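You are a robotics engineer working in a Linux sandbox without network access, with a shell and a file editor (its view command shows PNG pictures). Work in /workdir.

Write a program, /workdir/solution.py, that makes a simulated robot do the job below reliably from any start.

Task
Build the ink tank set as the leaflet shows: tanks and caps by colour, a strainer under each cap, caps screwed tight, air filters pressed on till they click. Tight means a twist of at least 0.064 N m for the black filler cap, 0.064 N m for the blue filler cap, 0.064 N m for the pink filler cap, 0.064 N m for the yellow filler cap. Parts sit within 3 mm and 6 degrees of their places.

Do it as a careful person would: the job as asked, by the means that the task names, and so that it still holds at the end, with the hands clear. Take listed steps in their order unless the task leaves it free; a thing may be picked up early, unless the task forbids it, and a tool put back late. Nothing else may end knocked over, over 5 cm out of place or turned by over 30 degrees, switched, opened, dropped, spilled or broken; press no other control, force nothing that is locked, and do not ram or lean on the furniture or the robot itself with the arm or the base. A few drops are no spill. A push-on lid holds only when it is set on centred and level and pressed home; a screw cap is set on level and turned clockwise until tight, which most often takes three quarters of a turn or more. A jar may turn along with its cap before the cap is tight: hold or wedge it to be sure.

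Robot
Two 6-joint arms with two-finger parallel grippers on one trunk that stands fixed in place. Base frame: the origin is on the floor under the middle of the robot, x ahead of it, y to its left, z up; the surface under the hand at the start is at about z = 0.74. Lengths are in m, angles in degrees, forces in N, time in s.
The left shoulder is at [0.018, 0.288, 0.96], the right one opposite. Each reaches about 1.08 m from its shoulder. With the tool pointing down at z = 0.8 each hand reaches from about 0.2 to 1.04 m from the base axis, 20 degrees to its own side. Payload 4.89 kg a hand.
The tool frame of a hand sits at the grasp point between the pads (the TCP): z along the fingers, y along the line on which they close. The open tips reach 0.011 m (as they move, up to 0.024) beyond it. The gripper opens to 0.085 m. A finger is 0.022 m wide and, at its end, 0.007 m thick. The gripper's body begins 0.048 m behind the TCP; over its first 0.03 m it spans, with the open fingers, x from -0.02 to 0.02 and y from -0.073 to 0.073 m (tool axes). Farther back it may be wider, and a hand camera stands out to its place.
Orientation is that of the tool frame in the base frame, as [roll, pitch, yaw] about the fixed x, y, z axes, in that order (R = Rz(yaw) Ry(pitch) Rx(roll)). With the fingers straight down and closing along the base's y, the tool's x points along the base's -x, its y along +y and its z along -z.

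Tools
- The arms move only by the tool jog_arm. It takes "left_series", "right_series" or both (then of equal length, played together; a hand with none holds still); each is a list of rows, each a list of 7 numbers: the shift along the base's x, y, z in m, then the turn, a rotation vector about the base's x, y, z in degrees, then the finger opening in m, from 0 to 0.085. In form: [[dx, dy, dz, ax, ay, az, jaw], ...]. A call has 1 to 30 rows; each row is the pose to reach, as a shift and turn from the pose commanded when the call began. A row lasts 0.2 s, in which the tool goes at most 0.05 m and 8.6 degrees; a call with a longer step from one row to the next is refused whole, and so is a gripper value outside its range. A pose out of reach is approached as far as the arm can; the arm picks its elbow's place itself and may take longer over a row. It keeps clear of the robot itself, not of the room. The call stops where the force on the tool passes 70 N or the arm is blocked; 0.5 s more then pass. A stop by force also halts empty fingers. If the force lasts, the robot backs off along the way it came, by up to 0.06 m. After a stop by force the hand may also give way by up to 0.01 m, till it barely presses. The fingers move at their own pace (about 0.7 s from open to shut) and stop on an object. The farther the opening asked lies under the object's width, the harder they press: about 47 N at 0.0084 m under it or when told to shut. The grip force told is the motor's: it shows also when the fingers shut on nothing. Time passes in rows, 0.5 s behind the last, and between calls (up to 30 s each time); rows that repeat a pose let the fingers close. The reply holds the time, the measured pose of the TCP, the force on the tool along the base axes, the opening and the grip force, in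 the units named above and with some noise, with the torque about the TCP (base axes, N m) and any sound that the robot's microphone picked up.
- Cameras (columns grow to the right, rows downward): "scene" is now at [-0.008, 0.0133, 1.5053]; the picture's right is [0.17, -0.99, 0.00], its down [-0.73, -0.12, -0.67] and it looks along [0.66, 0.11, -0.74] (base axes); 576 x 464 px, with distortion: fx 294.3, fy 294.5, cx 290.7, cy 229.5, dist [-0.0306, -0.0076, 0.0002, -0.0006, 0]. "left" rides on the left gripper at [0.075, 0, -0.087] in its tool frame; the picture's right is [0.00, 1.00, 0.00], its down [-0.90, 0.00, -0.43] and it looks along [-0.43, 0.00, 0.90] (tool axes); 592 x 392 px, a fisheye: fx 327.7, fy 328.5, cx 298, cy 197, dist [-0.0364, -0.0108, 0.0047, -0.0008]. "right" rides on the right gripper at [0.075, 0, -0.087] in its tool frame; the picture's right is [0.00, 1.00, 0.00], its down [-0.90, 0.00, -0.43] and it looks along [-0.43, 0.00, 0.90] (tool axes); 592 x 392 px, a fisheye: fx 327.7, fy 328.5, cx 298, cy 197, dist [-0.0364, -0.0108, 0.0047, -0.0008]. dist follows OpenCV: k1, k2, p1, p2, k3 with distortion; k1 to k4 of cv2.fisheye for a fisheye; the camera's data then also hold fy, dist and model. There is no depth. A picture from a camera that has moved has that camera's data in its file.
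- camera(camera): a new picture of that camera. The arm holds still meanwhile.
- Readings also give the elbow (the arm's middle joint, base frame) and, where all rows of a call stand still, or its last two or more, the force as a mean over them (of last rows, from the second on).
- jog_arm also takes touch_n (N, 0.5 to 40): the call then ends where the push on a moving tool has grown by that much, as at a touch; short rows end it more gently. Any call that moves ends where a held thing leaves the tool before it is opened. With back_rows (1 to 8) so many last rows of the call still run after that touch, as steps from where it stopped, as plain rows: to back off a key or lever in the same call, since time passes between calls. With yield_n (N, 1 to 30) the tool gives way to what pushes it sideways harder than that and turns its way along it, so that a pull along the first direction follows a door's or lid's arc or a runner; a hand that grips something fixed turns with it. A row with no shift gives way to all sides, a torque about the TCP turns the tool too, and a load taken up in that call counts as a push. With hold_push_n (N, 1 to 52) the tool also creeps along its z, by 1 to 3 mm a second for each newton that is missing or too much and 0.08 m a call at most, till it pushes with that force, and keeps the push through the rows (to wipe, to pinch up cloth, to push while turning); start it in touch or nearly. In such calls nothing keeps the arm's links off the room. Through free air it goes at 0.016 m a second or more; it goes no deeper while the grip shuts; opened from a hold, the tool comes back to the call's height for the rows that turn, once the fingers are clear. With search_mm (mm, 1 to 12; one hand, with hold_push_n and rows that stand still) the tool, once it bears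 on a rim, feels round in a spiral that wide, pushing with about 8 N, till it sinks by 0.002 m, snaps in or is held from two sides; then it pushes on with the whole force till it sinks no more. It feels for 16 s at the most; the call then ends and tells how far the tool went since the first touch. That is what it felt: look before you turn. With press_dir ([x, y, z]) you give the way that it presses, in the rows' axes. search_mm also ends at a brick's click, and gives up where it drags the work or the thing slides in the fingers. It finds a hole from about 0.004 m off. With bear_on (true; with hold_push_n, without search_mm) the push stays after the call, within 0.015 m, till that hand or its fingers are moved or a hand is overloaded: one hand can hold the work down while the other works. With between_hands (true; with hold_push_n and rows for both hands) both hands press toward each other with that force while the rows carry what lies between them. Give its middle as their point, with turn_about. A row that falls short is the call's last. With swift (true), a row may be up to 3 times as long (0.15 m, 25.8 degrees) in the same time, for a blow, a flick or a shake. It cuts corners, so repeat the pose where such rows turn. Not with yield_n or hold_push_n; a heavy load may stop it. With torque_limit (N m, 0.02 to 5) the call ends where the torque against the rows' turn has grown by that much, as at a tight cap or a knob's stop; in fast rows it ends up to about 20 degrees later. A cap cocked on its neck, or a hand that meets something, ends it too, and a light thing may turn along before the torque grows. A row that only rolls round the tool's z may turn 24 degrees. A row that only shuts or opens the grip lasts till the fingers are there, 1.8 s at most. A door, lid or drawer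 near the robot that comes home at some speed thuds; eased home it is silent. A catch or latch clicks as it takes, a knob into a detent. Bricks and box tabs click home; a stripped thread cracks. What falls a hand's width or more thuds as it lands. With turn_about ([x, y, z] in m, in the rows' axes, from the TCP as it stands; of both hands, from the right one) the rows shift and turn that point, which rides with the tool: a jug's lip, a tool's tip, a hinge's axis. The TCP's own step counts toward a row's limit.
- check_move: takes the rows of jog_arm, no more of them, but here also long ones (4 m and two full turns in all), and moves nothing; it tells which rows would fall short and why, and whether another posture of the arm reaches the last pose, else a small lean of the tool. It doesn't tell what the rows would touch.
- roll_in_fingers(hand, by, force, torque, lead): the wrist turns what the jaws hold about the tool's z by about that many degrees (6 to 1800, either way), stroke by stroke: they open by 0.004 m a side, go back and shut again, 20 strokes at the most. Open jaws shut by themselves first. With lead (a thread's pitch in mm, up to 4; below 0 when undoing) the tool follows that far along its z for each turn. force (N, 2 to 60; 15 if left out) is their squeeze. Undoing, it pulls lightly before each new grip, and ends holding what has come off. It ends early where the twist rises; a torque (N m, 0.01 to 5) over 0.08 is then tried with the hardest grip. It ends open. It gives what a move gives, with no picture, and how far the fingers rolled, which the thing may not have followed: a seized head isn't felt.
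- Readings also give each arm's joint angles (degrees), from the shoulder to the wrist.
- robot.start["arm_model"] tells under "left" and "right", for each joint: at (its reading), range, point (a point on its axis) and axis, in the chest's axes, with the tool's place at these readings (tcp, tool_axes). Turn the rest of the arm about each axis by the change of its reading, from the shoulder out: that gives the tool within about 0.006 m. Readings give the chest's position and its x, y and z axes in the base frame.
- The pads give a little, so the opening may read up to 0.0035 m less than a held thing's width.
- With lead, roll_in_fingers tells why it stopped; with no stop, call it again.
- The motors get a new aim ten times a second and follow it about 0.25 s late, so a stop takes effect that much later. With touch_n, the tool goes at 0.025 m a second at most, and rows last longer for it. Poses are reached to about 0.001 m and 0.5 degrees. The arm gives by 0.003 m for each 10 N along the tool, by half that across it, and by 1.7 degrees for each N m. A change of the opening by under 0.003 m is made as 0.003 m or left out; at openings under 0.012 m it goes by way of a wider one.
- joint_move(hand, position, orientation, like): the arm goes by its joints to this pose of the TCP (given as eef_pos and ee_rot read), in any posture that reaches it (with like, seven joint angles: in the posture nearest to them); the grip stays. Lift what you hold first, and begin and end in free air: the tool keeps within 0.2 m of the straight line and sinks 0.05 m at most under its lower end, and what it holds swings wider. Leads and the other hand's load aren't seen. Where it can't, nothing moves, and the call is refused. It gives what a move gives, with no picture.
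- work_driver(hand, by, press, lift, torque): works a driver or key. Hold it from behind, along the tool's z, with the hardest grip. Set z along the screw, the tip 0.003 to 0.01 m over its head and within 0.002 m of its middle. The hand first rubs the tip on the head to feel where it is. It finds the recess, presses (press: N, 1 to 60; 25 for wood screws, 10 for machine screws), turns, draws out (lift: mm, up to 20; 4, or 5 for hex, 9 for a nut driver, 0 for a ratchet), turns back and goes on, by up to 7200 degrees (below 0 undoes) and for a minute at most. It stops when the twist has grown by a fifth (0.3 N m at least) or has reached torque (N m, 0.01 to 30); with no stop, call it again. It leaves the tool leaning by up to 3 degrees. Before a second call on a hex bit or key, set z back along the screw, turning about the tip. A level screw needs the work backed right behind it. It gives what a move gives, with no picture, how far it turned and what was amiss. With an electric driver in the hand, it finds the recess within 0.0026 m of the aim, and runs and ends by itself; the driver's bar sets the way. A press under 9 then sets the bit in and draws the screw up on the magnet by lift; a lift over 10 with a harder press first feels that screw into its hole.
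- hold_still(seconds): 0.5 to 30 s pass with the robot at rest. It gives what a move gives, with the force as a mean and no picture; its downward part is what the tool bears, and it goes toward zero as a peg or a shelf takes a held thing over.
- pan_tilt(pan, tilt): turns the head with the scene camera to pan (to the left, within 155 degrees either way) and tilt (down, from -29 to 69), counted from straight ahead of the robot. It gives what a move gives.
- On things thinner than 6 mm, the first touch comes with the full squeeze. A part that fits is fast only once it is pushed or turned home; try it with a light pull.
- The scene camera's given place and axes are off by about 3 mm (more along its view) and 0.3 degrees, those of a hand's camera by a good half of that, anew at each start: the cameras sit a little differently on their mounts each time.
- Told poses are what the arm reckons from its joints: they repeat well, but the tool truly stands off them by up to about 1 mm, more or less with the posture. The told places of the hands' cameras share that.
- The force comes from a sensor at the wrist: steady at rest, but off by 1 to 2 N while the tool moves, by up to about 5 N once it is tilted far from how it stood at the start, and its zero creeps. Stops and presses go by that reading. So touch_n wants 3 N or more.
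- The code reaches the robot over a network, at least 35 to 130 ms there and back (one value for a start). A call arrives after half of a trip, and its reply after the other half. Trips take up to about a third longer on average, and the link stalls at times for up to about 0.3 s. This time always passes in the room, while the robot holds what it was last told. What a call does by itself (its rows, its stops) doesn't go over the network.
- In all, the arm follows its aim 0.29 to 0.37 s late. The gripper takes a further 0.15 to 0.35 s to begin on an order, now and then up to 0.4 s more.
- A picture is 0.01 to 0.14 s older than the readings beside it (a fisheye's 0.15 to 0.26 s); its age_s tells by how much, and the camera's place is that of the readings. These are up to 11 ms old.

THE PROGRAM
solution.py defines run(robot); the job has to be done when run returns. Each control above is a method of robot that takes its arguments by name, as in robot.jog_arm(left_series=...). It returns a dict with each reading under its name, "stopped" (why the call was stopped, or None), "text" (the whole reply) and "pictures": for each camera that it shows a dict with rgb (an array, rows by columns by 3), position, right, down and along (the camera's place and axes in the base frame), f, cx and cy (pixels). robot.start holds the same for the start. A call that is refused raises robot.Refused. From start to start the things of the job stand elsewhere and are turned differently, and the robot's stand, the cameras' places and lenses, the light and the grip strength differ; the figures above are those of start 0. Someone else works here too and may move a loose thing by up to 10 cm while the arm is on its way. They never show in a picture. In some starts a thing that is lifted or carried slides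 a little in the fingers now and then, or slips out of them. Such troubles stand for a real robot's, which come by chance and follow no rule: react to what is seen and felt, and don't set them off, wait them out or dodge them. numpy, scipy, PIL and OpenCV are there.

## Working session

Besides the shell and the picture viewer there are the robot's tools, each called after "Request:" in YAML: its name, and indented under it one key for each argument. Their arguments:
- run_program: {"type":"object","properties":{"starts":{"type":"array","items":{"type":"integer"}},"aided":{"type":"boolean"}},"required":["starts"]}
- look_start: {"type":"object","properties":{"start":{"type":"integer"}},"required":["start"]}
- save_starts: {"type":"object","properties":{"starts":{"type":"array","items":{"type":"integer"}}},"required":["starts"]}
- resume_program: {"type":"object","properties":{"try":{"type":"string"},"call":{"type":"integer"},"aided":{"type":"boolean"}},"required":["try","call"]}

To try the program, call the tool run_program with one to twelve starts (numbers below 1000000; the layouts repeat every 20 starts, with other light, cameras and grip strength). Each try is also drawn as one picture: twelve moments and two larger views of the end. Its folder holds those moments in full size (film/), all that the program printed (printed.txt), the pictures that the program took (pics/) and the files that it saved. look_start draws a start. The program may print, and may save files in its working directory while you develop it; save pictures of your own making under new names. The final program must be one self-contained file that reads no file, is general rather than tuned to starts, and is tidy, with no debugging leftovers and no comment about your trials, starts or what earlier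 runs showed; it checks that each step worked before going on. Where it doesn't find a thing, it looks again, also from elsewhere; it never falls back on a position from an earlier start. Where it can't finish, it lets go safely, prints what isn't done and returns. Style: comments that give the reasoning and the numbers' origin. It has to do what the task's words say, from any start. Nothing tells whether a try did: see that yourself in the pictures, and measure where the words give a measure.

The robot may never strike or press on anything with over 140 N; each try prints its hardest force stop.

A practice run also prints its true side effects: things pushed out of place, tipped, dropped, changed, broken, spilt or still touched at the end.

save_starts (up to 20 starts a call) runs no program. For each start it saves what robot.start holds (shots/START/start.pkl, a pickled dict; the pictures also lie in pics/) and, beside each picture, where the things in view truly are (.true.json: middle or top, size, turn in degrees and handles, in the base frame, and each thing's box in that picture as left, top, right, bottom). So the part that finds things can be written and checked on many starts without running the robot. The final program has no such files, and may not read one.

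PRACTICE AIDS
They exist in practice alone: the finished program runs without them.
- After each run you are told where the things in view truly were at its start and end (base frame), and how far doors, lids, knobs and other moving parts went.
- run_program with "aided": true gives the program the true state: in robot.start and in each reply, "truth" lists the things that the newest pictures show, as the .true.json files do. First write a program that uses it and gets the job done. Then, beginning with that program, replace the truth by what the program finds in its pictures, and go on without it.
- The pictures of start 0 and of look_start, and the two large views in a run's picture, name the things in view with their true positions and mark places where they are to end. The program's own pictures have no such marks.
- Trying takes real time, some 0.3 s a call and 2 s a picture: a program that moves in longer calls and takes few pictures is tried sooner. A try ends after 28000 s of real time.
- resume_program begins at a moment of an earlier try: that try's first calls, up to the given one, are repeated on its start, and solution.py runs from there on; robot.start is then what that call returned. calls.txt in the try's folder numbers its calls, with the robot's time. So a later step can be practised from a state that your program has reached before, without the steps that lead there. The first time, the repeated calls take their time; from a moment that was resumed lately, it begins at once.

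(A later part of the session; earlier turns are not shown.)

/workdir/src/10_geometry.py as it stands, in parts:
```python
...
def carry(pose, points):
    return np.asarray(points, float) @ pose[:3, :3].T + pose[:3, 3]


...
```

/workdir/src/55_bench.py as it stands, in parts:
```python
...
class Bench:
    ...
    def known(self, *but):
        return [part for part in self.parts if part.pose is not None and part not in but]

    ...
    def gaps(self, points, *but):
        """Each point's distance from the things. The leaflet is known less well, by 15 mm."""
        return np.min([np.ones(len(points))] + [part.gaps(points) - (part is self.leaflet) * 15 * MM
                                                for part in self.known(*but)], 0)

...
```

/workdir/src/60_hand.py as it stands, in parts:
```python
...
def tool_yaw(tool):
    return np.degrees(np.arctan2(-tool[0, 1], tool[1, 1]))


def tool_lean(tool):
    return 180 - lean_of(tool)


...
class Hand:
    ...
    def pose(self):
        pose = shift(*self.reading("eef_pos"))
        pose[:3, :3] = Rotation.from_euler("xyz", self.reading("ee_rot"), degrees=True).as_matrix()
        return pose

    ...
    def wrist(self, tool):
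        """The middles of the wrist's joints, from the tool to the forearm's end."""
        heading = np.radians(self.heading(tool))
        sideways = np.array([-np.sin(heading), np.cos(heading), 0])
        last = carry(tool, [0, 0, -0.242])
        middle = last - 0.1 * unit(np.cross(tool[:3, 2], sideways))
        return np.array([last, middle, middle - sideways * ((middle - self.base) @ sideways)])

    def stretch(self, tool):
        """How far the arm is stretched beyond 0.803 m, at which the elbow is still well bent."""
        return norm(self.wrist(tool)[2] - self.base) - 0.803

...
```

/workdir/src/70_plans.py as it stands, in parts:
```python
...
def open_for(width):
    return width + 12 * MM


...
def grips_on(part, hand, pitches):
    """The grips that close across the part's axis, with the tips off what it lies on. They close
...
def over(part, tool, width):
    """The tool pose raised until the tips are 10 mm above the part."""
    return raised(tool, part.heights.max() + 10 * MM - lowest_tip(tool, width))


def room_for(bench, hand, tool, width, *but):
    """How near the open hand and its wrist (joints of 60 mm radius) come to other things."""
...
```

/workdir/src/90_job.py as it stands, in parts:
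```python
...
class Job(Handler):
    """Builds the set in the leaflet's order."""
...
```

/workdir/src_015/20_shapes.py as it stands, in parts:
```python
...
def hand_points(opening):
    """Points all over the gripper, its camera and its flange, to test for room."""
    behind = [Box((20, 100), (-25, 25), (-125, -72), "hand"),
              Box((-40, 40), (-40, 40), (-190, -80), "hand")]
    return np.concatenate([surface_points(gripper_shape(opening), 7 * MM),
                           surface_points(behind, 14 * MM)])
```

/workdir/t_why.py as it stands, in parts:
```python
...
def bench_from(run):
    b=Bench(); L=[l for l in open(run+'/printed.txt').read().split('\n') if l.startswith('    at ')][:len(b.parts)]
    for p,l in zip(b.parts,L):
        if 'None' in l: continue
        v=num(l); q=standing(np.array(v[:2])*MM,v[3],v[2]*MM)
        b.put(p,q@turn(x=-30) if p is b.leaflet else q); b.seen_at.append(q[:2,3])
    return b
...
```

```bash
cd /workdir && cat src/90_*.py
```

```text
# ---------------------------------------------------------------- the job

TRIES = 8           # for each part
THREAD = 3 * MM     # a cap sinks by this much a turn, and runs down in two turns
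SNUG = 0.09         # N m: the 0.064 asked for, and more than the sensor's noise on top
TIGHT = 0.14        # N m: the twist aimed at; the pads slip on a cap at about 0.24


def pecks():
    """Offsets on a triangular grid of unit step, the nearest first."""
    grid = [np.array([i + j / 2, j * np.sqrt(3) / 2]) for i in range(-3, 4) for j in range(-3, 4)]
    return sorted((p for p in grid if norm(p) < 2.1), key=lambda p: round(norm(p), 3))


class Job(Handler):
    """Builds the set in the leaflet's order."""

    def steps(self):
        """For each step: the parts that would do, and the bay (None for the plate)."""
        bench = self.bench
        yield from (([tank], bay) for bay, tank in enumerate(bench.tanks))
        yield [bench.plate], None
        yield from ((bench.strainers, bay) for bay in range(4))
        yield from (([cap], bay) for bay, cap in enumerate(bench.caps))
        yield from ((bench.filters, bay) for bay in range(4))

    def build(self):
        steps = list(self.steps())
        try:
            self.persist(self.survey)
            while steps:
                self.install(*steps[0])
                steps.pop(0)
        except Setback as setback:
            print("Stopped:", setback)
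            for parts, bay in steps:
                print("Not done:", parts[0].name, "" if bay is None else f"in the {INKS[bay]} bay")
        self.withdraw()

    def persist(self, action):
        """Repeat an action until it works, freeing the hands after each setback."""
        for attempt in range(TRIES):
            try:
                if attempt:
                    self.free_hands()
                return action()
            except (Setback, self.robot.Refused) as setback:
                reason = str(setback)
                print("Again, since", reason)
        raise Setback(reason)

    def free_hands(self):
        """Set down what is still held and rise. What has slipped out has to be found anew."""
        for hand in self.hands:
            part = hand.load
            if part and hand.grips_something:
                self.set_down(hand)
            elif part or aloft(hand, hand.aim)[2, 3] > hand.aim[2, 3] + 2 * MM:
                self.let_go(hand)
                if part:
                    self.bench.put(part, None)
                self.rise(hand)

    def withdraw(self):
        try:
            self.persist(self.free_hands)
        except Setback as setback:
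            print("Not done: letting go, since", setback)
        for hand in self.hands:
            hand.move(*route(self.bench, hand, hand.home))

    def install(self, parts, bay):
        """Fit one of the parts. What a try has achieved is kept for the next."""
        before = self.bench.fitted()

        def attempt():
            if self.bench.holder.pose is None:
                self.find(self.bench.holder)
            x = 0 if bay is None else BAYS[bay]
            seat = shift(x * MM, *np.array(parts[0].way.seat) * MM)
            hand = self.hand_for(seat)
            if not hand.calibrated:
                self.calibrate(hand)
            part = next((p for p in parts if p.seat is not None and p not in before), None)
            if part is None:
                part = self.fetch(hand, [p for p in parts if p.seat is None], seat)
                self.insert(hand, part, seat, bay)
            else:
                self.inspect(hand, part)
            if part.kind in ("plate", "cap", "filter"):
                {"plate": self.press_plate, "cap": self.screw, "filter": self.click}[part.kind](hand, part)
            self.inspect(hand, part)

        self.persist(attempt)

    def hand_for(self, seat):
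        spot = carry(self.bench.holder.pose, seat[:3, 3])
        for hand in self.hands:
            if hand.stretch(tool_at([*spot[:2], CLEAR + 0.02])) < 0 and spot[1] * hand.side > -0.25:
                return hand
        raise Setback("the holder is out of reach")

    def fetch(self, hand, parts, seat):
        """Take whichever of the parts is easiest."""
        self.errand = hand, self.bench.holder.pose @ seat
        for _ in range(5):
            known = [part for part in parts if part.pose is not None]
            known.sort(key=lambda part: (not part.upright, norm(part.trace - hand.base)))
            if not known:
                self.find(parts[0])
                continue
            for part in known:
                for grip in self.takings(part)[:1]:
                    self.pick(part, grip)
                    return part
            self.relocate(known[0])
        raise Setback(f"the {parts[0].name} can't be brought into reach")

    def along_row(self, hand, point):
        """The tool pose at a point of the holder's frame with the jaws closing along the row,
        if possible with the camera at the front, away from the leaflet."""
        tools = [self.bench.holder.pose @ tool_at(point, yaw) for yaw in (90, -90)]
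        return max(tools, key=lambda tool: (abs(hand.roll(tool)) < 120) - abs(hand.roll(tool)) / 1e3)

    def view_set(self, hand, tool_of, aside):
        """Look at the set from beside `tool_of()`, and follow it if it has been moved."""
        holder = self.bench.holder
        for _ in range(3):
            self.travel(hand, aloft(hand, tool_of() @ shift(*np.array(aside) * MM)))
            view = self.look(hand)
            try:
                self.sight(holder, view)
                return view
            except Setback:
                if holder.pose is None:
                    self.find(holder)
        raise Setback("the holder can't be made out")

    def insert(self, hand, part, seat, bay):
        """Lower the held part into its place. If it lands on the rim it is lifted and tried a
        little to the side: sliding it would drag the tank, which is loose in its bay."""
        bench, way = self.bench, part.way
        spin = np.eye(4)
        if part.is_round:
            spin = turn(z=tool_yaw(self.along_row(hand, seat[:3, 3])) - yaw_of(bench.holder.pose))

        def goal():
            return raised(bench.holder.pose @ seat @ spin, way.rest * MM) @ inv(hand.held)

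        view = self.view_set(hand, goal, way.aside)
        if part.is_round:
            tank = bench.tanks[bay]
            fit = Fit([view], socket(part, tank), tank.pose, (2, 2, 0.01, 0, 0, 0), (5, 3, 2, 2),
                      bench.others(tank, *bench.strainers))
            if fit.score > 0.5 and fit.count > 8:
                seat = shift(*fit.step[:2] * MM) @ seat
        if tool_lean(goal()) > 8:
            raise Setback(f"the {part.name} has turned in the fingers")
        self.travel(hand, raised(goal(), (way.entry + 4) * MM))
        offsets = pecks()
        for count in range(len(offsets)):
            target = shift(*offsets.pop(0) * way.play * MM) @ goal()
            if count:
                start = raised(target, (way.entry + 3) * MM)
                hand.go(at_height(hand.aim, start[2, 3]), start, pace=0.01, rest=1)
            hand.move(raised(target, -5 * MM), pace=0.0012, touch_n=4)
            if not hand.grips_something:
                raise Setback(f"the {part.name} slipped out of the fingers")
            if hand.pose[2, 3] > goal()[2, 3] + way.slack * MM:
                before = goal()
                self.look(hand)         # a part that has slid in the fingers stops the hand higher
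                if norm(goal()[:3, 3] - before[:3, 3]) > 1 * MM:
                    offsets = pecks()
            if hand.pose[2, 3] <= goal()[2, 3] + way.slack * MM:
                break
        else:
            raise Setback(f"the {part.name} doesn't go in")
        if part.is_round:
            seat = shift(*carry(inv(bench.holder.pose) @ hand.pose, hand.held[:3, 3])[:2], seat[2, 3])
        part.seat = seat
        hand.sounds.clear()
        self.let_go(hand)
        bench.put(bench.holder, bench.holder.pose)
        if part.kind != "cap":
            self.rise(hand)

    def inspect(self, hand, part):
        """See that the part is in its place; if not, it has to be found and fitted anew."""
        bench = self.bench
        view = self.view_set(hand, lambda: self.along_row(hand, part.seat[:3, 3]), (-20, 0))
        shape = part.shape[:1] if part.kind == "strainer" else part.shape
        fit = Fit([view], shape, part.pose, (2, 2, 2, 1, 1, 0 if part.is_round else 1),
                  others=bench.others(part))
        if fit.score < 0.4 or norm(fit.step[:3]) > 4 + part.way.rest:
            part.seat = None
            bench.put(part, None)
            raise Setback(f"the {part.name} isn't seen in its place")

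    def feel(self, hand, point, pushes=()):
        """Touch a point of the holder's frame with the shut finger tips, and push with each force
        until something snaps. Returns how much too high it is."""
        tool = raised(self.along_row(hand, point), tip_reach(0))
        hand.jaw = 0.0
        self.travel(hand, raised(tool, 10 * MM))
        if not hand.move(raised(tool, -7 * MM), pace=0.0012, touch_n=4):
            raise Setback("there was nothing to touch")
        for push in pushes:
            if not any("snap" in sound for sound in hand.sounds):
                # The loaded arm creeps sideways, which would jam a filter on its pin: give way.
                relief = shift(*1.5 * hand.force[:2] * GIVE[:2])
                hand.follow([relief @ hand.aim] * 5, hold_push_n=push)
        height = hand.pose[2, 3] - tool[2, 3]
        self.rise(hand)
        return height

    def press_plate(self, hand, plate):
        """The plate may hang on a neck: a light push between the outer necks drops it home."""
        for x in (-52, 52):
            if self.feel(hand, np.array([x, 4, PLATE_TOP]) * MM, [12]) > 2.5 * MM:
                raise Setback("the cover plate doesn't go down")

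    def click(self, hand, part):
        """Push the filter on, no harder than it takes; such fits need up to 45 N."""
        top = part.seat[:3, 3] + UP * FILTER_TOP * MM
        self.feel(hand, top, (18, 28, 38, 50))
        if not any("snap" in sound for sound in hand.sounds):
            raise Setback("the air filter didn't click")

    def screw(self, hand, cap):
        """Turn the cap clockwise, stroke by stroke, until it is tight; briskly only while it is
        known to be far from down."""
        way, width = cap.way, cap.way.widths[0] * MM
        axis = carry(self.bench.holder.pose, cap.seat[:3, 3])
        axis[2] += THREAD + (way.grip - way.bite) * MM + tip_reach(width)
        just_set_on = norm(hand.aim[:3, 3] - axis) < 10 * MM
        hand.jaw = open_for(width)
        if not just_set_on:
            self.travel(hand, tool_at(axis, hand.heading(tool_at(axis))))
        for count in range(7):
            hand.spin(hand.roll(hand.aim) - 158)
            hand.go(tool_at(axis, tool_yaw(hand.aim)))
            zero = hand.twist
            hand.set_jaw(width - way.squeeze * MM)
            if not hand.grips_something:
                raise Setback(f"the fingers didn't close on the {cap.name}")
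            tight = self.stroke(hand, zero, 18 if just_set_on and count < 2 else 9.5)
            self.let_go(hand)
            if tight:
                break
        self.rise(hand)
        if not tight:
            raise Setback(f"the {cap.name} doesn't get tight")
        if self.feel(hand, cap.seat[:3, 3] + UP * CAP_TOP * MM) > 2 * MM:
            raise Setback(f"the {cap.name} is stiff but not down")

    @staticmethod
    def stroke(hand, zero, step):
        """Turn as far as the wrist goes. The push keeps the cap in its thread and gives the holder
        the friction on the table not to turn along. Where the twist rises, go on in small steps
        and measure it at rest. Returns whether the cap is tight."""
        while hand.roll(hand.aim) > -110:
            stopped = hand.spin(hand.roll(hand.aim) + 115, step, hold_push_n=8, torque_limit=0.08)
            if stopped or hand.twist - zero > 0.05:
                twists = []
                while len(twists) < 10 and hand.roll(hand.aim) > -162 and hand.twist - zero < TIGHT:
                    hand.spin(4, hold_push_n=12)
                    twists.append(hand.twist - zero)
                if hand.twist - zero > TIGHT or np.mean(twists[-3:] or [0]) > SNUG:
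                    return True
        return False


def run(robot):
    Job(robot).build()
```

```bash
cd /workdir && cat src/30_*.py; cat t_why.py; cat t_plan.py; cat sub.py
```

```text
# ---------------------------------------------------------------- the parts
# Sizes are in mm, measured in close pictures. Each frame has its origin under the part's middle,
# z up, and -y toward the front of the finished set (the holder's label ledge).

INKS = ("black", "blue", "pink", "yellow")      # the leaflet's order, K C M Y
BAYS, PITCH = (-78, -26, 26, 78), 52            # x of the bays' middles, and their spacing
BAY_FLOOR, RIM = 8, 28                          # heights in the holder
SHOULDER, NECK_TOP, PIN_TOP = 70, 92, 83        # heights on a tank
NECK_Y, PIN_Y = -11, 18
PLATE_THICK = 5
COLLAR, STRAINER_TOP = 17, 25                   # a strainer hangs by its collar
CAP_TOP, FILTER_TOP = 24.6, 20
PLATE_TOP = BAY_FLOOR + SHOULDER + PLATE_THICK

# How each kind is handled, in mm.
#   grip, bite: the height on the part that the pads hold, and how far the tips go past it
#   widths:     what the jaws meet along the part's y and along its x
#   squeeze:    how far under the width the jaws are told to go (4 gives 18 N, 6.5 gives 27 N)
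#   seat:       y and z of its place in the holder
#   rest:       how far above that place the fingers leave it, to be screwed or pressed home
#   entry:      how far above `rest` it lands if it misses its hole
#   slack:      how far above `rest` it may stop and still be in its hole
#   play:       the step between tries at that hole, a little less than the hole's free width
#   aside:      the hand's shift (tool x, y) at which the camera sees the place past the part
Way = namedtuple("Way", "grip bite widths squeeze seat rest entry slack play aside")
WAYS = {
    "tank": Way(58, 12, (56, 36), 6, (0, BAY_FLOOR), 0, RIM - BAY_FLOOR, 8, 1.8, (-60, 0)),
    "plate": Way(2.5, 5.5, (55, 204), 6, (0, BAY_FLOOR + SHOULDER), 3, 19, 2.8, 1.4, (0, 70)),
    "strainer": Way(21.5, 3, (20.2, 20.2), 4.2, (NECK_Y, PLATE_TOP), 0, COLLAR, 7, 1.6, (-10, 0)),
    "cap": Way(17, 6, (28.8, 28.8), 6.5, (NECK_Y, 86), 6, 16.2, 5, 1.3, (-16, 0)),
    "filter": Way(13.5, 6, (17.2, 17.2), 7, (PIN_Y, 84), 1.3, 5.7, 2.8, 1.1, (-3, 0)),
}


class Part:
    """A thing on the table. `colour` is the one to look for first, `anchor` the middle of that
    colour, and `rests` the ways in which it can lie (the usual one first). `pose` is where it is,
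    if that is known, `trace` where it last was, and `seat` its place in the holder's frame once
    it is fitted."""

    def __init__(self, kind, name, shape, colour, anchor, rests, is_round=False):
        self.kind, self.name, self.shape, self.colour = kind, name, shape, colour
        self.anchor, self.rests, self.is_round = np.array(anchor) * MM, rests, is_round
        self.corners = np.concatenate([piece.corners for piece in shape])
        self.radius = norm(self.corners).max()
        self.way = WAYS.get(kind)
        self.pose = self.trace = self.seat = None

    @property
    def upright(self):
        return lean_of(self.pose) < 20

    @property
    def heights(self):
        return carry(self.pose, self.corners)[:, 2]

    def hull(self):
        """Points all over the box that holds the part."""
        return surface_points([Box(*zip(self.corners.min(0) / MM, self.corners.max(0) / MM), None)],
                              10 * MM)

    def gaps(self, points):
        """Each point's distance from the part; a rough one if all are far off."""
        local = carry(inv(self.pose), points)
        rough = norm(local) - self.radius
        return rough if rough.min() > 0.08 else np.min([s.gap(local) for s in self.shape], 0)


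def lying(height, *rotation):
    return shift(z=height * MM) @ turn(*rotation)


def make_holder():
    shape = [Box((-104.5, 104.5), (-34.4, 34.4), (0, RIM), "black"),
             Box((-104.5, 104.5), (-52.4, -34), (0, 6), "black")]
    shape += [Mark((32.5, 15.7), (x, -43.5, 6), ink, "label") for x, ink in zip(BAYS, INKS)]
    return Part("holder", "holder", shape, "black", (0, 0, 20), [np.eye(4)])


def make_tank(ink):
    shape = [Box((-17.9, 17.9), (-27.9, 27.9), (3, SHOULDER), "white"),
             Box((-15, 15), (-25, 25), (0, 3), None),
             Cylinder(11, (SHOULDER, NECK_TOP), ink, at=(0, NECK_Y)),
             Cylinder(4.8, (SHOULDER, 76), None, at=(0, PIN_Y)),
             Cylinder(2.3, (76, PIN_TOP), None, at=(0, PIN_Y)),
             Mark(7.8, (0, NECK_Y, NECK_TOP), None, None if ink == "black" else ink, hole=True),
             Mark((30, 45), (0, -27.9, 45.5), None, facing=(90, 0, 0)),
             Mark((35.8, 10), (0, 27.9, 61), ink, facing=(-90, 0, 0))]
    shape += [Mark((10, 53.8), (side * 17.9, 1, 61), ink, facing=(0, side * 90, 0))
              for side in (-1, 1)]
    rests = [np.eye(4), lying(18, 0, 90, 0), lying(18, 0, -90, 0),
             lying(28, 90, 0, 0), lying(28, -90, 0, 0)]
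    return Part("tank", ink + " tank", shape, ink, (0, NECK_Y, 84), rests)


def socket(part, tank):
    """What this part first has to pass on its tank: the air pin, the neck or the strainer's head."""
    if part.kind == "filter":
        return [Mark(2.3, (0, PIN_Y, PIN_TOP), "white", "label")]
    if part.kind == "strainer":
        return [tank.shape[2], tank.shape[5]]
    head, _, mouth = make_strainer().shape
    return [Shifted(piece, np.array([0, NECK_Y, NECK_TOP - COLLAR]) * MM) for piece in (head, mouth)]


def make_plate():
    shape = [Box((-102, 102), (-27.5, 27.5), (0, PLATE_THICK), "grey")]
    for x, (y, radius) in itertools.product(BAYS, ((NECK_Y, 12), (PIN_Y, 5.8))):
        shape.append(Mark(radius, (x, y, PLATE_THICK), "hole", "grey", hole=True))
    return Part("plate", "cover plate", shape, "grey", (0, 0, 2.5), [lying(12), np.eye(4)])


def make_strainer():
    shape = [Cylinder(10.2, (COLLAR, STRAINER_TOP), "green"), Cylinder(6.4, (0, COLLAR), "mesh"),
             Mark(6.5, (0, 0, STRAINER_TOP), None, "green", hole=True)]
    rests = [np.eye(4), lying(STRAINER_TOP, 180, 0, 0), lying(6.3, 0, 78, 0)]
    return Part("strainer", "strainer", shape, "green", (0, 0, 22), rests, True)


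def make_cap(ink):
    shape = [Cylinder(14.6, (0, CAP_TOP), ink), Mark(12, (0, 0, 0), None, facing=(180, 0, 0))]
    rests = [np.eye(4), lying(CAP_TOP, 180, 0, 0), lying(14.5, 0, 90, 0)]
    return Part("cap", ink + " cap", shape, ink, (0, 0, 13), rests, True)


def make_filter():
    shape = [Cylinder(8.6, (9, 19.1), "orange"), Cylinder(6.85, (0, 9), "orange"),
             Mark(2.55, (0, 0, 20.9), None, "white"), Mark(4, (0, 0, 0), None, facing=(180, 0, 0))]
    rests = [np.eye(4), lying(FILTER_TOP, 180, 0, 0), lying(8.6, 0, 90, 0)]
    return Part("filter", "air filter", shape, "orange", (0, 0, 11), rests, True)


def make_rack():
    shape = [Box((-100, 100), (-18, 18), (0, 17), "brown")]
    shape += [Mark(8, (x, 0, 17), None) for x in BAYS]
    return Part("rack", "strainer rack", shape, "brown", (0, 0, 12), [np.eye(4)])


def make_stand():
    """The two rails on which the plate lies at first, and the low battens between them."""
    shape = [Box((x - 6, x + 6), (-40, 40), (0, 12), "brown") for x in (-64, 64)]
    shape += [Box((-64, 64), (y - 5, y + 5), (0, 4), "brown") for y in (-29, 29)]
    return Part("stand", "plate stand", shape, "brown", (0, 0, 4), [np.eye(4)])


def make_leaflet():
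    """An A3 sheet on a card that leans back by 30 degrees."""
    shape = [Box((-210, 210), (0, 4), (0, 307), "paper")]
    return Part("leaflet", "leaflet", shape, "white", (0, 0, 150), [turn(x=-30)])
from runlib import *
import pickle,types,sys
def bench_from(run):
    b=Bench(); L=[l for l in open(run+'/printed.txt').read().split('\n') if l.startswith('    at ')][:len(b.parts)]
    for p,l in zip(b.parts,L):
        if 'None' in l: continue
        v=num(l); q=standing(np.array(v[:2])*MM,v[3],v[2]*MM)
        b.put(p,q@turn(x=-30) if p is b.leaflet else q); b.seen_at.append(q[:2,3])
    return b
start=pickle.load(open('shots/0/start.pkl','rb'))
if __name__=='__main__':
  for s,k in ((36,0),(39,0),(40,0),(42,0),(44,0),(35,1),(43,1)):
    j=Job(types.SimpleNamespace(start=start)); b=j.bench=bench_from('runs/015_start%d'%s); p=b.tanks[k]; h=j.left
    goal=b.holder.pose@shift(BAYS[k]*MM,0,8*MM)
    print(s,P3(p.pose))
    for g in grips_on(p,h,[0]):
        t=p.pose@g.tool; u=raised(goal@g.tool,.02)
        print('   yaw %.0f pick roll %.0f room %.0f | goal roll %.0f room %.0f'%(tool_yaw(g.tool),h.roll(t),room_for(b,h,t,g.width,p)*1000,h.roll(u),room_for(b,h,u,g.width,p,b.holder)*1000))
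from t_survey import *
import pickle,types,os
def bench_for(s):
    run={0:'012_start0'}.get(s) or ('010_start%d'%s if s<30 else '014_start%d'%s)
    f='v/bench%d.pkl'%s
    if not os.path.exists(f):
        b=Bench(); b.locate(survey_views('runs/'+run)); pickle.dump([p.pose for p in b.parts],open(f,'wb'))
    b=Bench()
    for p,q in zip(b.parts,pickle.load(open(f,'rb'))):
        b.put(p,q)
        if q is not None: b.seen_at.append(q[:2,3])
    return b
GAPS=[]
def check(j,h,goal,tag):
    R=route(j.bench,h,goal); P=[R[0]]
    for r in R[1:]: P+=h.path(P[-1],r,0.02)
    g=1;zs=[]
    for r in P:
        pts=carry(r,hand_points(round(h.jaw,3))[::2])
        if h.load: pts=np.r_[pts,carry(r@h.held,h.load.hull)]; zs.append(pts[:,2].min()-TABLE)
        g=min(g,j.bench.gaps(pts).min(),pts[:,2].min()-TABLE,j.bench.gaps(h.wrist(r)).min()-.06)
    roll=max(abs(h.roll(r)) for r in P); GAPS.append((g,np.median(zs) if zs else np.nan,roll,norm(R[-1][:2,3]-goal[:2,3]),max(r[2,3] for r in R[len(R)//2:])))
    if g<.004 or roll>172: j.log.append('!!%s gap %.0f roll %.0f'%(tag,g*1000,roll)); j.flag=True
class Sim(Job):
    flag=False
    def pick(self,part,grip):
        h=grip.hand; t=part.pose@grip.tool
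        self.log.append('%s%.0f/%.0f'%(h.name[0],tool_lean(t),room_for(self.bench,h,t,grip.width,part)*1000)); self.g=grip; self.p=part
        h.aim=h.home; h.jaw=open_for(grip.width); check(self,h,over(part,t,grip.width),'to'); h.aim=raised(t,.02)
    def set_down(self,hand):
        pose=next(itertools.chain(*[self.places_for(self.p,self.g,u,4) for u in (True,False)]))
        hand.load,hand.held,hand.jaw=self.p,inv(self.g.tool),self.g.width-.006; self.p.pose=None
        check(self,hand,raised(pose@self.g.tool@shift(-.03),.055),'carry'); hand.load=None
        self.bench.put(self.p,pose); self.log.append('>%.0f(%.0f)'%(lean_of(pose),tool_lean(pose@self.g.tool)))
    def find(self,part): raise Setback('lost')
rng=np.random.default_rng(int(sys.argv[1])); start=pickle.load(open('shots/0/start.pkl','rb'))
bad=0;n=0
for s in map(int,sys.argv[2:]):
  for k in range(14):
    j=Sim(types.SimpleNamespace(start=start)); b=j.bench=bench_for(s); j.log=[]
    steps=list(j.steps()); m=rng.choice(eval(os.environ.get("M","[0,1,2,3,4,5,6,8,9,11,13,16]")))
    for parts,bay in steps[:m]:
        p=[q for q in parts if q.seat is None][0]; p.seat=shift((0 if bay is None else BAYS[bay])*MM,*np.array(p.way.seat)*MM)
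    b.put(b.holder,b.holder.pose)
    parts,bay=steps[m]; p=[q for q in parts if q.seat is None][0]; seat=shift((0 if bay is None else BAYS[bay])*MM,*np.array(p.way.seat)*MM)
    for _ in range(500):
        r=p.rests[rng.integers(1,len(p.rests))] if rng.random()<0.8 else np.eye(4)
        a=rng.uniform(0,7); pose=standing(p.trace[:2]+rng.uniform(0,.11)*np.array([np.cos(a),np.sin(a)]),rng.uniform(0,360))@r
        pts=carry(pose,np.r_[p.corners,p.corners/2+p.corners.mean(0)/2])
        if b.gaps(pts,p).min()>0.008 and pose[0,3]<0.93: break
    b.put(p,pose); t0=time.time(); n+=1
    try: j.fetch(j.hand_for(seat),[p],seat); res='ok'
    except Setback as e: res='FAIL '+str(e); bad+=1
    if res!='ok' or j.flag or len(j.log)>5 or time.time()-t0>8: print(s,p.name,P3(pose),' '.join(j.log),res,'%.0fs'%(time.time()-t0),flush=True)
print(bad,n); print(np.nanpercentile(GAPS,[0,10,50,90,100],axis=0).round(3)*[1000,1000,1,1000,1000])
def sub(f,a,b,n=1):
    import glob
    f=glob.glob('/workdir/src/%s*'%f)[0] if f.isdigit() else f
    s=open(f).read(); assert s.count(a)>=1,(f,a); assert n==0 or s.count(a)==n,(f,a,s.count(a)); open(f,'w').write(s.replace(a,b))
def block(f,start,end,new):
    import glob
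    f=glob.glob('/workdir/src/%s*'%f)[0] if f.isdigit() else f
    s=open(f).read(); a=s.index(start); b=s.index(end,a+1) if end else len(s); open(f,'w').write(s[:a]+new+s[b:])
```

```bash
cd /workdir && sed -n 285,375p runs/018_start48/printed.txt | cut -c1-230; ls runs/018_start48/pics | tail -30
```

```text
    fit insert 1.00/90 [-0.26 -0.17 -0.    0.    0.    0.  ] (727.7 216.1 748.0) y63.1 l0.0
  #169 r725 t352 l travel<insert n2  -> (737.2 210.8 899.9) y-27.0 l0.3 F[ 0.1 -0.1  0.3] Tz-0.010 w20.1/16.0 g19 
  #170 r727 t354 l travel<insert n4 {'touch_n': 6} -> (737.6 210.7 887.0) y-27.0 l0.4 F[ 0.5 -0.3  0.8] Tz0.000 w20.1/16.0 g19 
  #171 r736 t359 l insert n22 {'touch_n': 4} -> (737.8 211.1 864.8) y-26.7 l0.1 F[ 0.4 -0.1  1.1] Tz0.000 w20.1/16.0 g19 ['stopped in row 22 (left hand']
  #172 r739 t361 l set_jaw<let_go<insert n3  -> (737.7 211.1 864.8) y-26.7 l0.1 F[ 0.3 -0.2  0.2] Tz-0.010 w32.4/32.1 g0 
  #173 r740 t362 l rise<insert n2  -> (737.4 211.0 891.6) y-26.7 l0.1 F[ 0.6 -0.1 -0.1] Tz-0.020 w32.4/32.1 g0 
>> inspect ['left', 'strainer'] cpu 103
  #174 r741 t364 l travel<view_set<inspect n4  -> (755.3 202.5 891.4) y-26.7 l0.1 F[ 0.1 -0.1  0.1] Tz-0.010 w32.4/32.1 g0 
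  #175 l cam look<look<view_set r742
    fit confirm<sight<view_set 0.71/1005 [ 0.01  0.09  0.16 -0.15 -0.14 -0.07] (739.3 239.6 740.2) y63.1 l0.2
    fit inspect 0.51/61 [-0.33  0.87 -0.05 -0.08 -0.04  0.  ] (736.7 211.3 823.0) y63.1 l0.1
>> install ['strainer', 2] cpu 104
>> relocate ['strainer'] cpu 104
Again, since no hand can get at the strainer
>> free_hands [] cpu 106
>> relocate ['strainer'] cpu 106
>> pick ['strainer', ''] cpu 107
  #176 r751 t371 l travel<pick<relocate n14  -> (469.3 599.7 1079.8) y0.1 l0.2 F[ 0.3 -0.9  0.4] Tz-0.010 w32.4/32.1 g0 
  #177 r755 t375 r travel<pick<relocate n17  -> (908.4 -145.7 893.5) y14.9 l0.1 F[-0.2  0.9 -0.4] Tz-0.020 w32.7/32.2 g0 
  #178 r758 t380 r travel<pick<relocate n20 {'touch_n': 6} -> (913.8 -144.9 799.7) y14.8 l0.0 F[ 0.2  1.1 -0.4] Tz0.000 w32.7/32.2 g0 
  #179 r cam look<pick<relocate r759
    fit confirm<sight<pick 0.90/110 [ 0.61 -0.77 -0.08 -0.    0.01  0.  ] (914.8 -145.6 739.9) y-0.0 l0.0
  #180 r760 t381 r pick<relocate<fetch n1  -> (915.1 -145.6 799.5) y14.8 l0.0 F[0.1 1.  0.5] Tz0.000 w32.7/32.2 g0 
  #181 r761 t383 r pick<relocate<fetch n5 {'touch_n': 5} -> (914.3 -145.9 782.8) y14.8 l0.0 F[0.9 0.7 0.3] Tz0.000 w32.7/32.2 g0 
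  #182 r763 t384 r set_jaw<pick<relocate n3  -> (915.3 -145.5 782.7) y15.3 l0.0 F[0.6 1.  0.8] Tz0.010 w20.1/16.0 g19 
  #183 r cam look<pick<relocate r764
    fit fit_in_fingers<pick<relocate 0.88/99 [ 2.26 -0.68 -1.57  0.01 -0.03  0.  ] (917.2 -145.7 738.4) y15.3 l0.0
  #184 r766 t386 r pick<relocate<fetch n2  -> (914.7 -145.8 801.7) y15.3 l0.0 F[-0.5  0.9 -0.5] Tz-0.010 w20.1/16.0 g19 
    held (-0.7 -0.7 42.8) [ 0. -0.  0.] ref (-1.7 -0.7 44.3) [-0. -0. -0.]
>> set_down ['right'] cpu 107
  #185 r772 t391 r set_down<relocate<fetch n20  -> (629.2 279.9 837.9) y42.2 l0.1 F[0.7 1.2 0.1] Tz0.010 w20.1/16.0 g19 
  #186 r cam look<look<set_down r774
  #187 r776 t392 r travel<set_down<relocate n3  -> (608.6 261.7 817.9) y42.7 l0.3 F[0.3 0.3 0.6] Tz0.000 w20.1/16.0 g19 
  #188 r779 t394 r travel<set_down<relocate n7 {'touch_n': 6} -> (609.4 262.0 793.3) y42.7 l0.3 F[-0.1  0.   0.5] Tz0.010 w20.1/16.0 g19 
  #189 r783 t398 r set_down<relocate<fetch n16 {'touch_n': 4} -> (609.4 261.7 782.5) y42.7 l0.3 F[1.1 0.6 0.2] Tz0.020 w20.1/16.0 g19 ['stopped in row 13 (right han']
  #190 r784 t399 r set_jaw<let_go<set_down n3  -> (609.4 261.7 782.5) y42.7 l0.3 F[0.8 0.5 0.1] Tz0.010 w32.4/32.1 g0 
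  #191 r785 t401 r rise<set_down<relocate n5  -> (609.1 262.3 891.6) y42.2 l0.1 F[ 0.1  0.6 -0.3] Tz-0.010 w32.4/32.1 g0 
>> pick ['strainer', ''] cpu 108
  #192 r790 t407 r travel<pick<fetch n25  -> (469.6 -600.3 1080.6) y-0.1 l0.3 F[0.4 1.4 0.4] Tz-0.020 w32.4/32.1 g0 
  #193 r792 t410 l travel<pick<fetch n12  -> (610.4 261.7 892.8) y-2.3 l0.4 F[ 0.3 -0.2  0. ] Tz-0.010 w32.4/32.2 g0 
  #194 r795 t415 l travel<pick<fetch n20 {'touch_n': 6} -> (609.3 261.9 799.4) y-2.4 l0.3 F[ 0.2 -0.2  0.3] Tz-0.010 w32.4/32.2 g0 
  #195 l cam look<pick<fetch r796
    fit confirm<sight<pick 0.95/110 [ 0.66 -0.07 -0.04  0.01 -0.01  0.  ] (610.5 262.4 740.0) y42.4 l0.0
  #196 r797 t416 l pick<fetch n1  -> (610.5 262.1 799.0) y-2.4 l0.3 F[ 0.4 -0.3  0. ] Tz0.000 w32.4/32.2 g0 
  #197 r798 t418 l pick<fetch n5 {'touch_n': 5} -> (610.3 263.0 782.3) y-2.8 l0.2 F[ 0.1 -0.2  0.6] Tz0.010 w32.4/32.2 g0 
  #198 r799 t419 l set_jaw<pick<fetch n3  -> (610.3 263.1 782.3) y-2.8 l0.2 F[ 0.  -0.4  0.9] Tz0.000 w20.4/16.0 g19 
  #199 l cam look<pick<fetch r800
    fit fit_in_fingers<pick<fetch 0.80/93 [ 0.7   0.03 -0.93 -0.   -0.46 -0.  ] (611.3 263.0 739.0) y-2.8 l0.5
  #200 r802 t421 l pick<fetch n2  -> (610.5 262.3 802.2) y-2.8 l0.2 F[ 0.6 -0.1 -0.1] Tz-0.030 w20.4/16.0 g18 
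    held (-0.1 0.1 42.3) [-0.1  0.2  0. ] ref (-0.8 0.1 43.3) [-0.1 -0.3  0. ]
>> insert ['left', 'strainer', '', 2] cpu 108
  #201 r805 t424 l travel<view_set<insert n11  -> (769.5 253.1 910.5) y-26.9 l0.3 F[ 0.3 -0.7  0. ] Tz-0.020 w20.4/16.0 g19 
  #202 l cam look<look<view_set r806
    fit confirm<sight<view_set 0.72/1005 [ 0.12  0.04  0.15  0.04 -0.25 -0.04] (739.3 239.7 740.1) y63.0 l0.3
    fit insert 0.98/90 [-0.5  -0.36 -0.    0.    0.    0.  ] (751.2 262.3 748.0) y63.0 l0.0
  #203 r808 t425 l travel<insert n2  -> (760.8 257.1 899.7) y-26.9 l0.3 F[ 0.7  0.1 -0.3] Tz-0.020 w20.4/16.0 g19 
  #204 r809 t427 l travel<insert n4 {'touch_n': 6} -> (760.7 257.1 886.3) y-26.9 l0.3 F[ 0.6 -0.2  0.6] Tz0.000 w20.4/16.0 g19 
  #205 r816 t432 l insert n22 {'touch_n': 4} -> (760.7 257.8 865.5) y-26.9 l0.3 F[ 0.1 -0.4  1.2] Tz0.000 w20.4/16.0 g18 ['stopped in row 22 (left hand']
  #206 r819 t433 l set_jaw<let_go<insert n3  -> (760.6 257.8 865.5) y-26.9 l0.3 F[ 0.  -0.7  0.5] Tz0.000 w32.1/32.4 g0 
  #207 r819 t434 l rise<insert n2  -> (760.8 257.4 891.9) y-26.8 l0.3 F[ 0.6 -0.7 -0.3] Tz-0.020 w32.1/32.4 g0 
>> inspect ['left', 'strainer'] cpu 108
  #208 r820 t436 l travel<view_set<inspect n4  -> (778.8 248.2 891.6) y-26.9 l0.4 F[0.  0.2 0.3] Tz-0.010 w32.1/32.4 g0 
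  #209 l cam look<look<view_set r821
    fit confirm<sight<view_set 0.73/1026 [-0.31 -0.09  0.03 -0.12 -0.04  0.01] (739.3 239.4 740.0) y63.0 l0.1
    fit inspect 1.00/38 [-0.05 -0.01 -0.51  0.01 -0.01  0.  ] (760.7 257.2 822.5) y63.0 l0.0
>> install ['strainer', 3] cpu 109
>> find ['strainer'] cpu 109
  #210 r824 t440 l travel<find<fetch n8  -> (773.0 80.8 1000.2) y-17.8 l15.2 F[ 0.1 -0.4  0.4] Tz-0.040 w84.9/85.0 g0 
  #211 l cam look<look<find r825
>> locate [''] cpu 109
    at strainer (923.5 9.4 740.0) y0.0 l0.0
>> relocate ['strainer'] cpu 111
Again, since no hand can get at the strainer
>> free_hands [] cpu 113
>> find ['strainer'] cpu 113
  #212 r832 t445 l travel<find<fetch n4  -> (771.7 81.5 1000.4) y-17.7 l15.2 F[ 0.3 -0.7  0.1] Tz-0.050 w84.9/85.0 g0 
  #213 l cam look<look<find r833
>> locate [''] cpu 113
    at strainer (923.0 9.3 740.0) y0.0 l0.0
>> relocate ['strainer'] cpu 115
Again, since no hand can get at the strainer
>> free_hands [] cpu 117
>> find ['strainer'] cpu 117
  #214 r841 t451 l travel<find<fetch n4  -> (771.7 81.5 1000.3) y-17.7 l15.2 F[ 0.2 -0.6  0.1] Tz-0.040 w84.9/85.0 g0 
  #215 l cam look<look<find r842
>> locate [''] cpu 117
    at strainer (923.1 9.4 740.0) y-0.0 l0.0
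>> relocate ['strainer'] cpu 119
Again, since no hand can get at the strainer
>> free_hands [] cpu 121
>> find ['strainer'] cpu 121
212_right.json
212_right.png
216_right.json
216_right.png
220_right.json
220_right.png
230_left.json
230_left.png
234_left.json
234_left.png
237_left.json
237_left.png
244_left.json
244_left.png
247_left.json
247_left.png
249_left.json
249_left.png
251_left.json
251_left.png
253_left.json
253_left.png
255_left.json
255_left.png
258_left.json
258_left.png
260_left.json
260_left.png
262_left.json
262_left.png
```

```bash
cd /workdir && grep -m 24 '^    at ' runs/018_start48/printed.txt; cat > t48.py <<'E'
from t_why import *
j=Job(types.SimpleNamespace(start=start)); b=j.bench=bench_from('runs/018_start48')
p=[q for q in b.strainers if abs(q.pose[0,3]-.923)<.006 and abs(q.pose[1,3]-.01)<.02][0]
for h in j.hands:
  for g in grips_on(p,h,(0,20,35,45)):
    t=p.pose@g.tool
    if h.stretch(t)>0.01: continue
    pts=carry(t,hand_points(round(open_for(g.width),3))); w=h.wrist(t)
    near=min(b.known(p),key=lambda q:q.gaps(pts).min())
    print(h.name,'yaw %.0f lean %.0f stretch %.0f/%.0f room %.0f (%s %.0f) wrist %.0f'%(tool_yaw(t),tool_lean(t),h.stretch(t)*1e3,h.stretch(over(p,t,g.width))*1e3,room_for(b,h,t,g.width,p)*1e3,near.name,near.gaps(pts).min()*1e3,(b.gaps(w,p).min()-.06)*1e3))
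E
python3 t48.py | head -70
```

```text
    at leaflet (945.0 209.4 739.6) y-93.3 l30.0
    at holder (738.8 241.9 740.0) y62.9 l0.0
    at cover plate (869.5 493.1 752.0) y-106.2 l0.0
    at yellow tank (750.8 428.7 740.0) y-168.9 l0.1
    at pink tank (720.6 610.0 740.0) y149.7 l0.0
    at blue tank (601.9 275.4 740.0) y-131.4 l0.1
    at black tank (604.8 483.0 740.0) y21.2 l0.0
    at strainer rack (828.0 -75.6 740.0) y88.4 l0.0
    at yellow cap (636.5 -115.7 740.0) y-0.0 l0.0
    at pink cap (592.1 121.8 740.0) y0.0 l0.0
    at blue cap (589.4 -195.3 740.0) y0.0 l0.0
    at black cap (746.4 26.8 740.0) y0.0 l0.0
    at strainer (772.3 -119.5 740.0) y-0.0 l0.0
    at strainer (914.2 -144.9 740.0) y0.0 l0.0
    at strainer (829.6 -49.6 740.0) y0.0 l0.0
    at strainer (924.6 8.7 740.0) y-0.0 l0.0
    at air filter (697.3 -129.0 740.0) y0.0 l0.0
    at air filter (694.9 -50.3 740.0) y0.0 l0.0
    at air filter (731.5 -48.2 740.0) y0.0 l0.0
    at air filter (824.4 -244.0 740.0) y-0.0 l0.0
    at plate stand (869.5 493.1 740.0) y-106.2 l0.0
    at blue tank (615.9 227.7 740.0) y-170.9 l0.1
    at strainer (695.0 -167.8 739.9) y-0.0 l0.0
    at strainer (923.5 9.4 740.0) y0.0 l0.0
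left yaw -0 lean 20 stretch -30/-30 room -7 (leaflet 8) wrist 76
left yaw -0 lean 35 stretch -73/-74 room -5 (leaflet 10) wrist 22
left yaw 15 lean 20 stretch -18/-17 room -11 (leaflet 4) wrist 88
left yaw 15 lean 35 stretch -52/-53 room -9 (leaflet 6) wrist 44
left yaw 30 lean 20 stretch -0/0 room -13 (leaflet 2) wrist 105
left yaw 30 lean 35 stretch -25/-25 room -12 (leaflet 3) wrist 73
left yaw 45 lean 35 stretch 8/8 room -inf (leaflet -1) wrist 74
left yaw -90 lean 35 stretch -9/-9 room -17 (leaflet -2) wrist 59
left yaw -75 lean 20 stretch -9/-8 room -17 (leaflet -2) wrist 92
left yaw -75 lean 35 stretch -42/-42 room -17 (leaflet -2) wrist 51
left yaw -60 lean 20 stretch -25/-24 room -17 (leaflet -2) wrist 79
left yaw -60 lean 35 stretch -67/-67 room -16 (leaflet -1) wrist 29
left yaw -45 lean 20 stretch -35/-34 room -17 (leaflet -2) wrist 71
left yaw -45 lean 35 stretch -82/-83 room -16 (leaflet -1) wrist 92
left yaw -30 lean 20 stretch -40/-39 room -16 (leaflet -1) wrist 67
left yaw -30 lean 35 stretch -89/-89 room -15 (leaflet -0) wrist 82
left yaw -15 lean 20 stretch -38/-37 room -13 (leaflet 2) wrist 69
left yaw -15 lean 35 stretch -85/-86 room -10 (leaflet 5) wrist 85
right yaw -0 lean 20 stretch -22/-21 room -7 (leaflet 8) wrist 87
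right yaw -0 lean 35 stretch -64/-65 room -5 (leaflet 10) wrist 49
right yaw 15 lean 20 stretch -30/-29 room -11 (leaflet 4) wrist 86
right yaw 15 lean 35 stretch -77/-78 room -9 (leaflet 6) wrist 58
right yaw 30 lean 20 stretch -32/-31 room -13 (leaflet 2) wrist 83
right yaw 30 lean 35 stretch -81/-82 room -12 (leaflet 3) wrist 51
right yaw 45 lean 20 stretch -28/-27 room -16 (leaflet -1) wrist 83
right yaw 45 lean 35 stretch -75/-76 room -16 (leaflet -1) wrist 49
right yaw 60 lean 20 stretch -18/-17 room -17 (leaflet -2) wrist 85
right yaw 60 lean 35 stretch -60/-61 room -17 (leaflet -2) wrist 53
right yaw 75 lean 20 stretch -3/-2 room -17 (leaflet -2) wrist 91
right yaw 75 lean 35 stretch -36/-36 room -17 (leaflet -2) wrist 63
right yaw 90 lean 35 stretch -4/-4 room -17 (leaflet -2) wrist 77
right yaw -30 lean 20 stretch 8/9 room -inf (leaflet -1) wrist 87
right yaw -30 lean 35 stretch -15/-16 room -15 (leaflet -0) wrist 46
right yaw -15 lean 20 stretch -9/-8 room -13 (leaflet 2) wrist 85
right yaw -15 lean 35 stretch -43/-44 room -10 (leaflet 5) wrist 43
```

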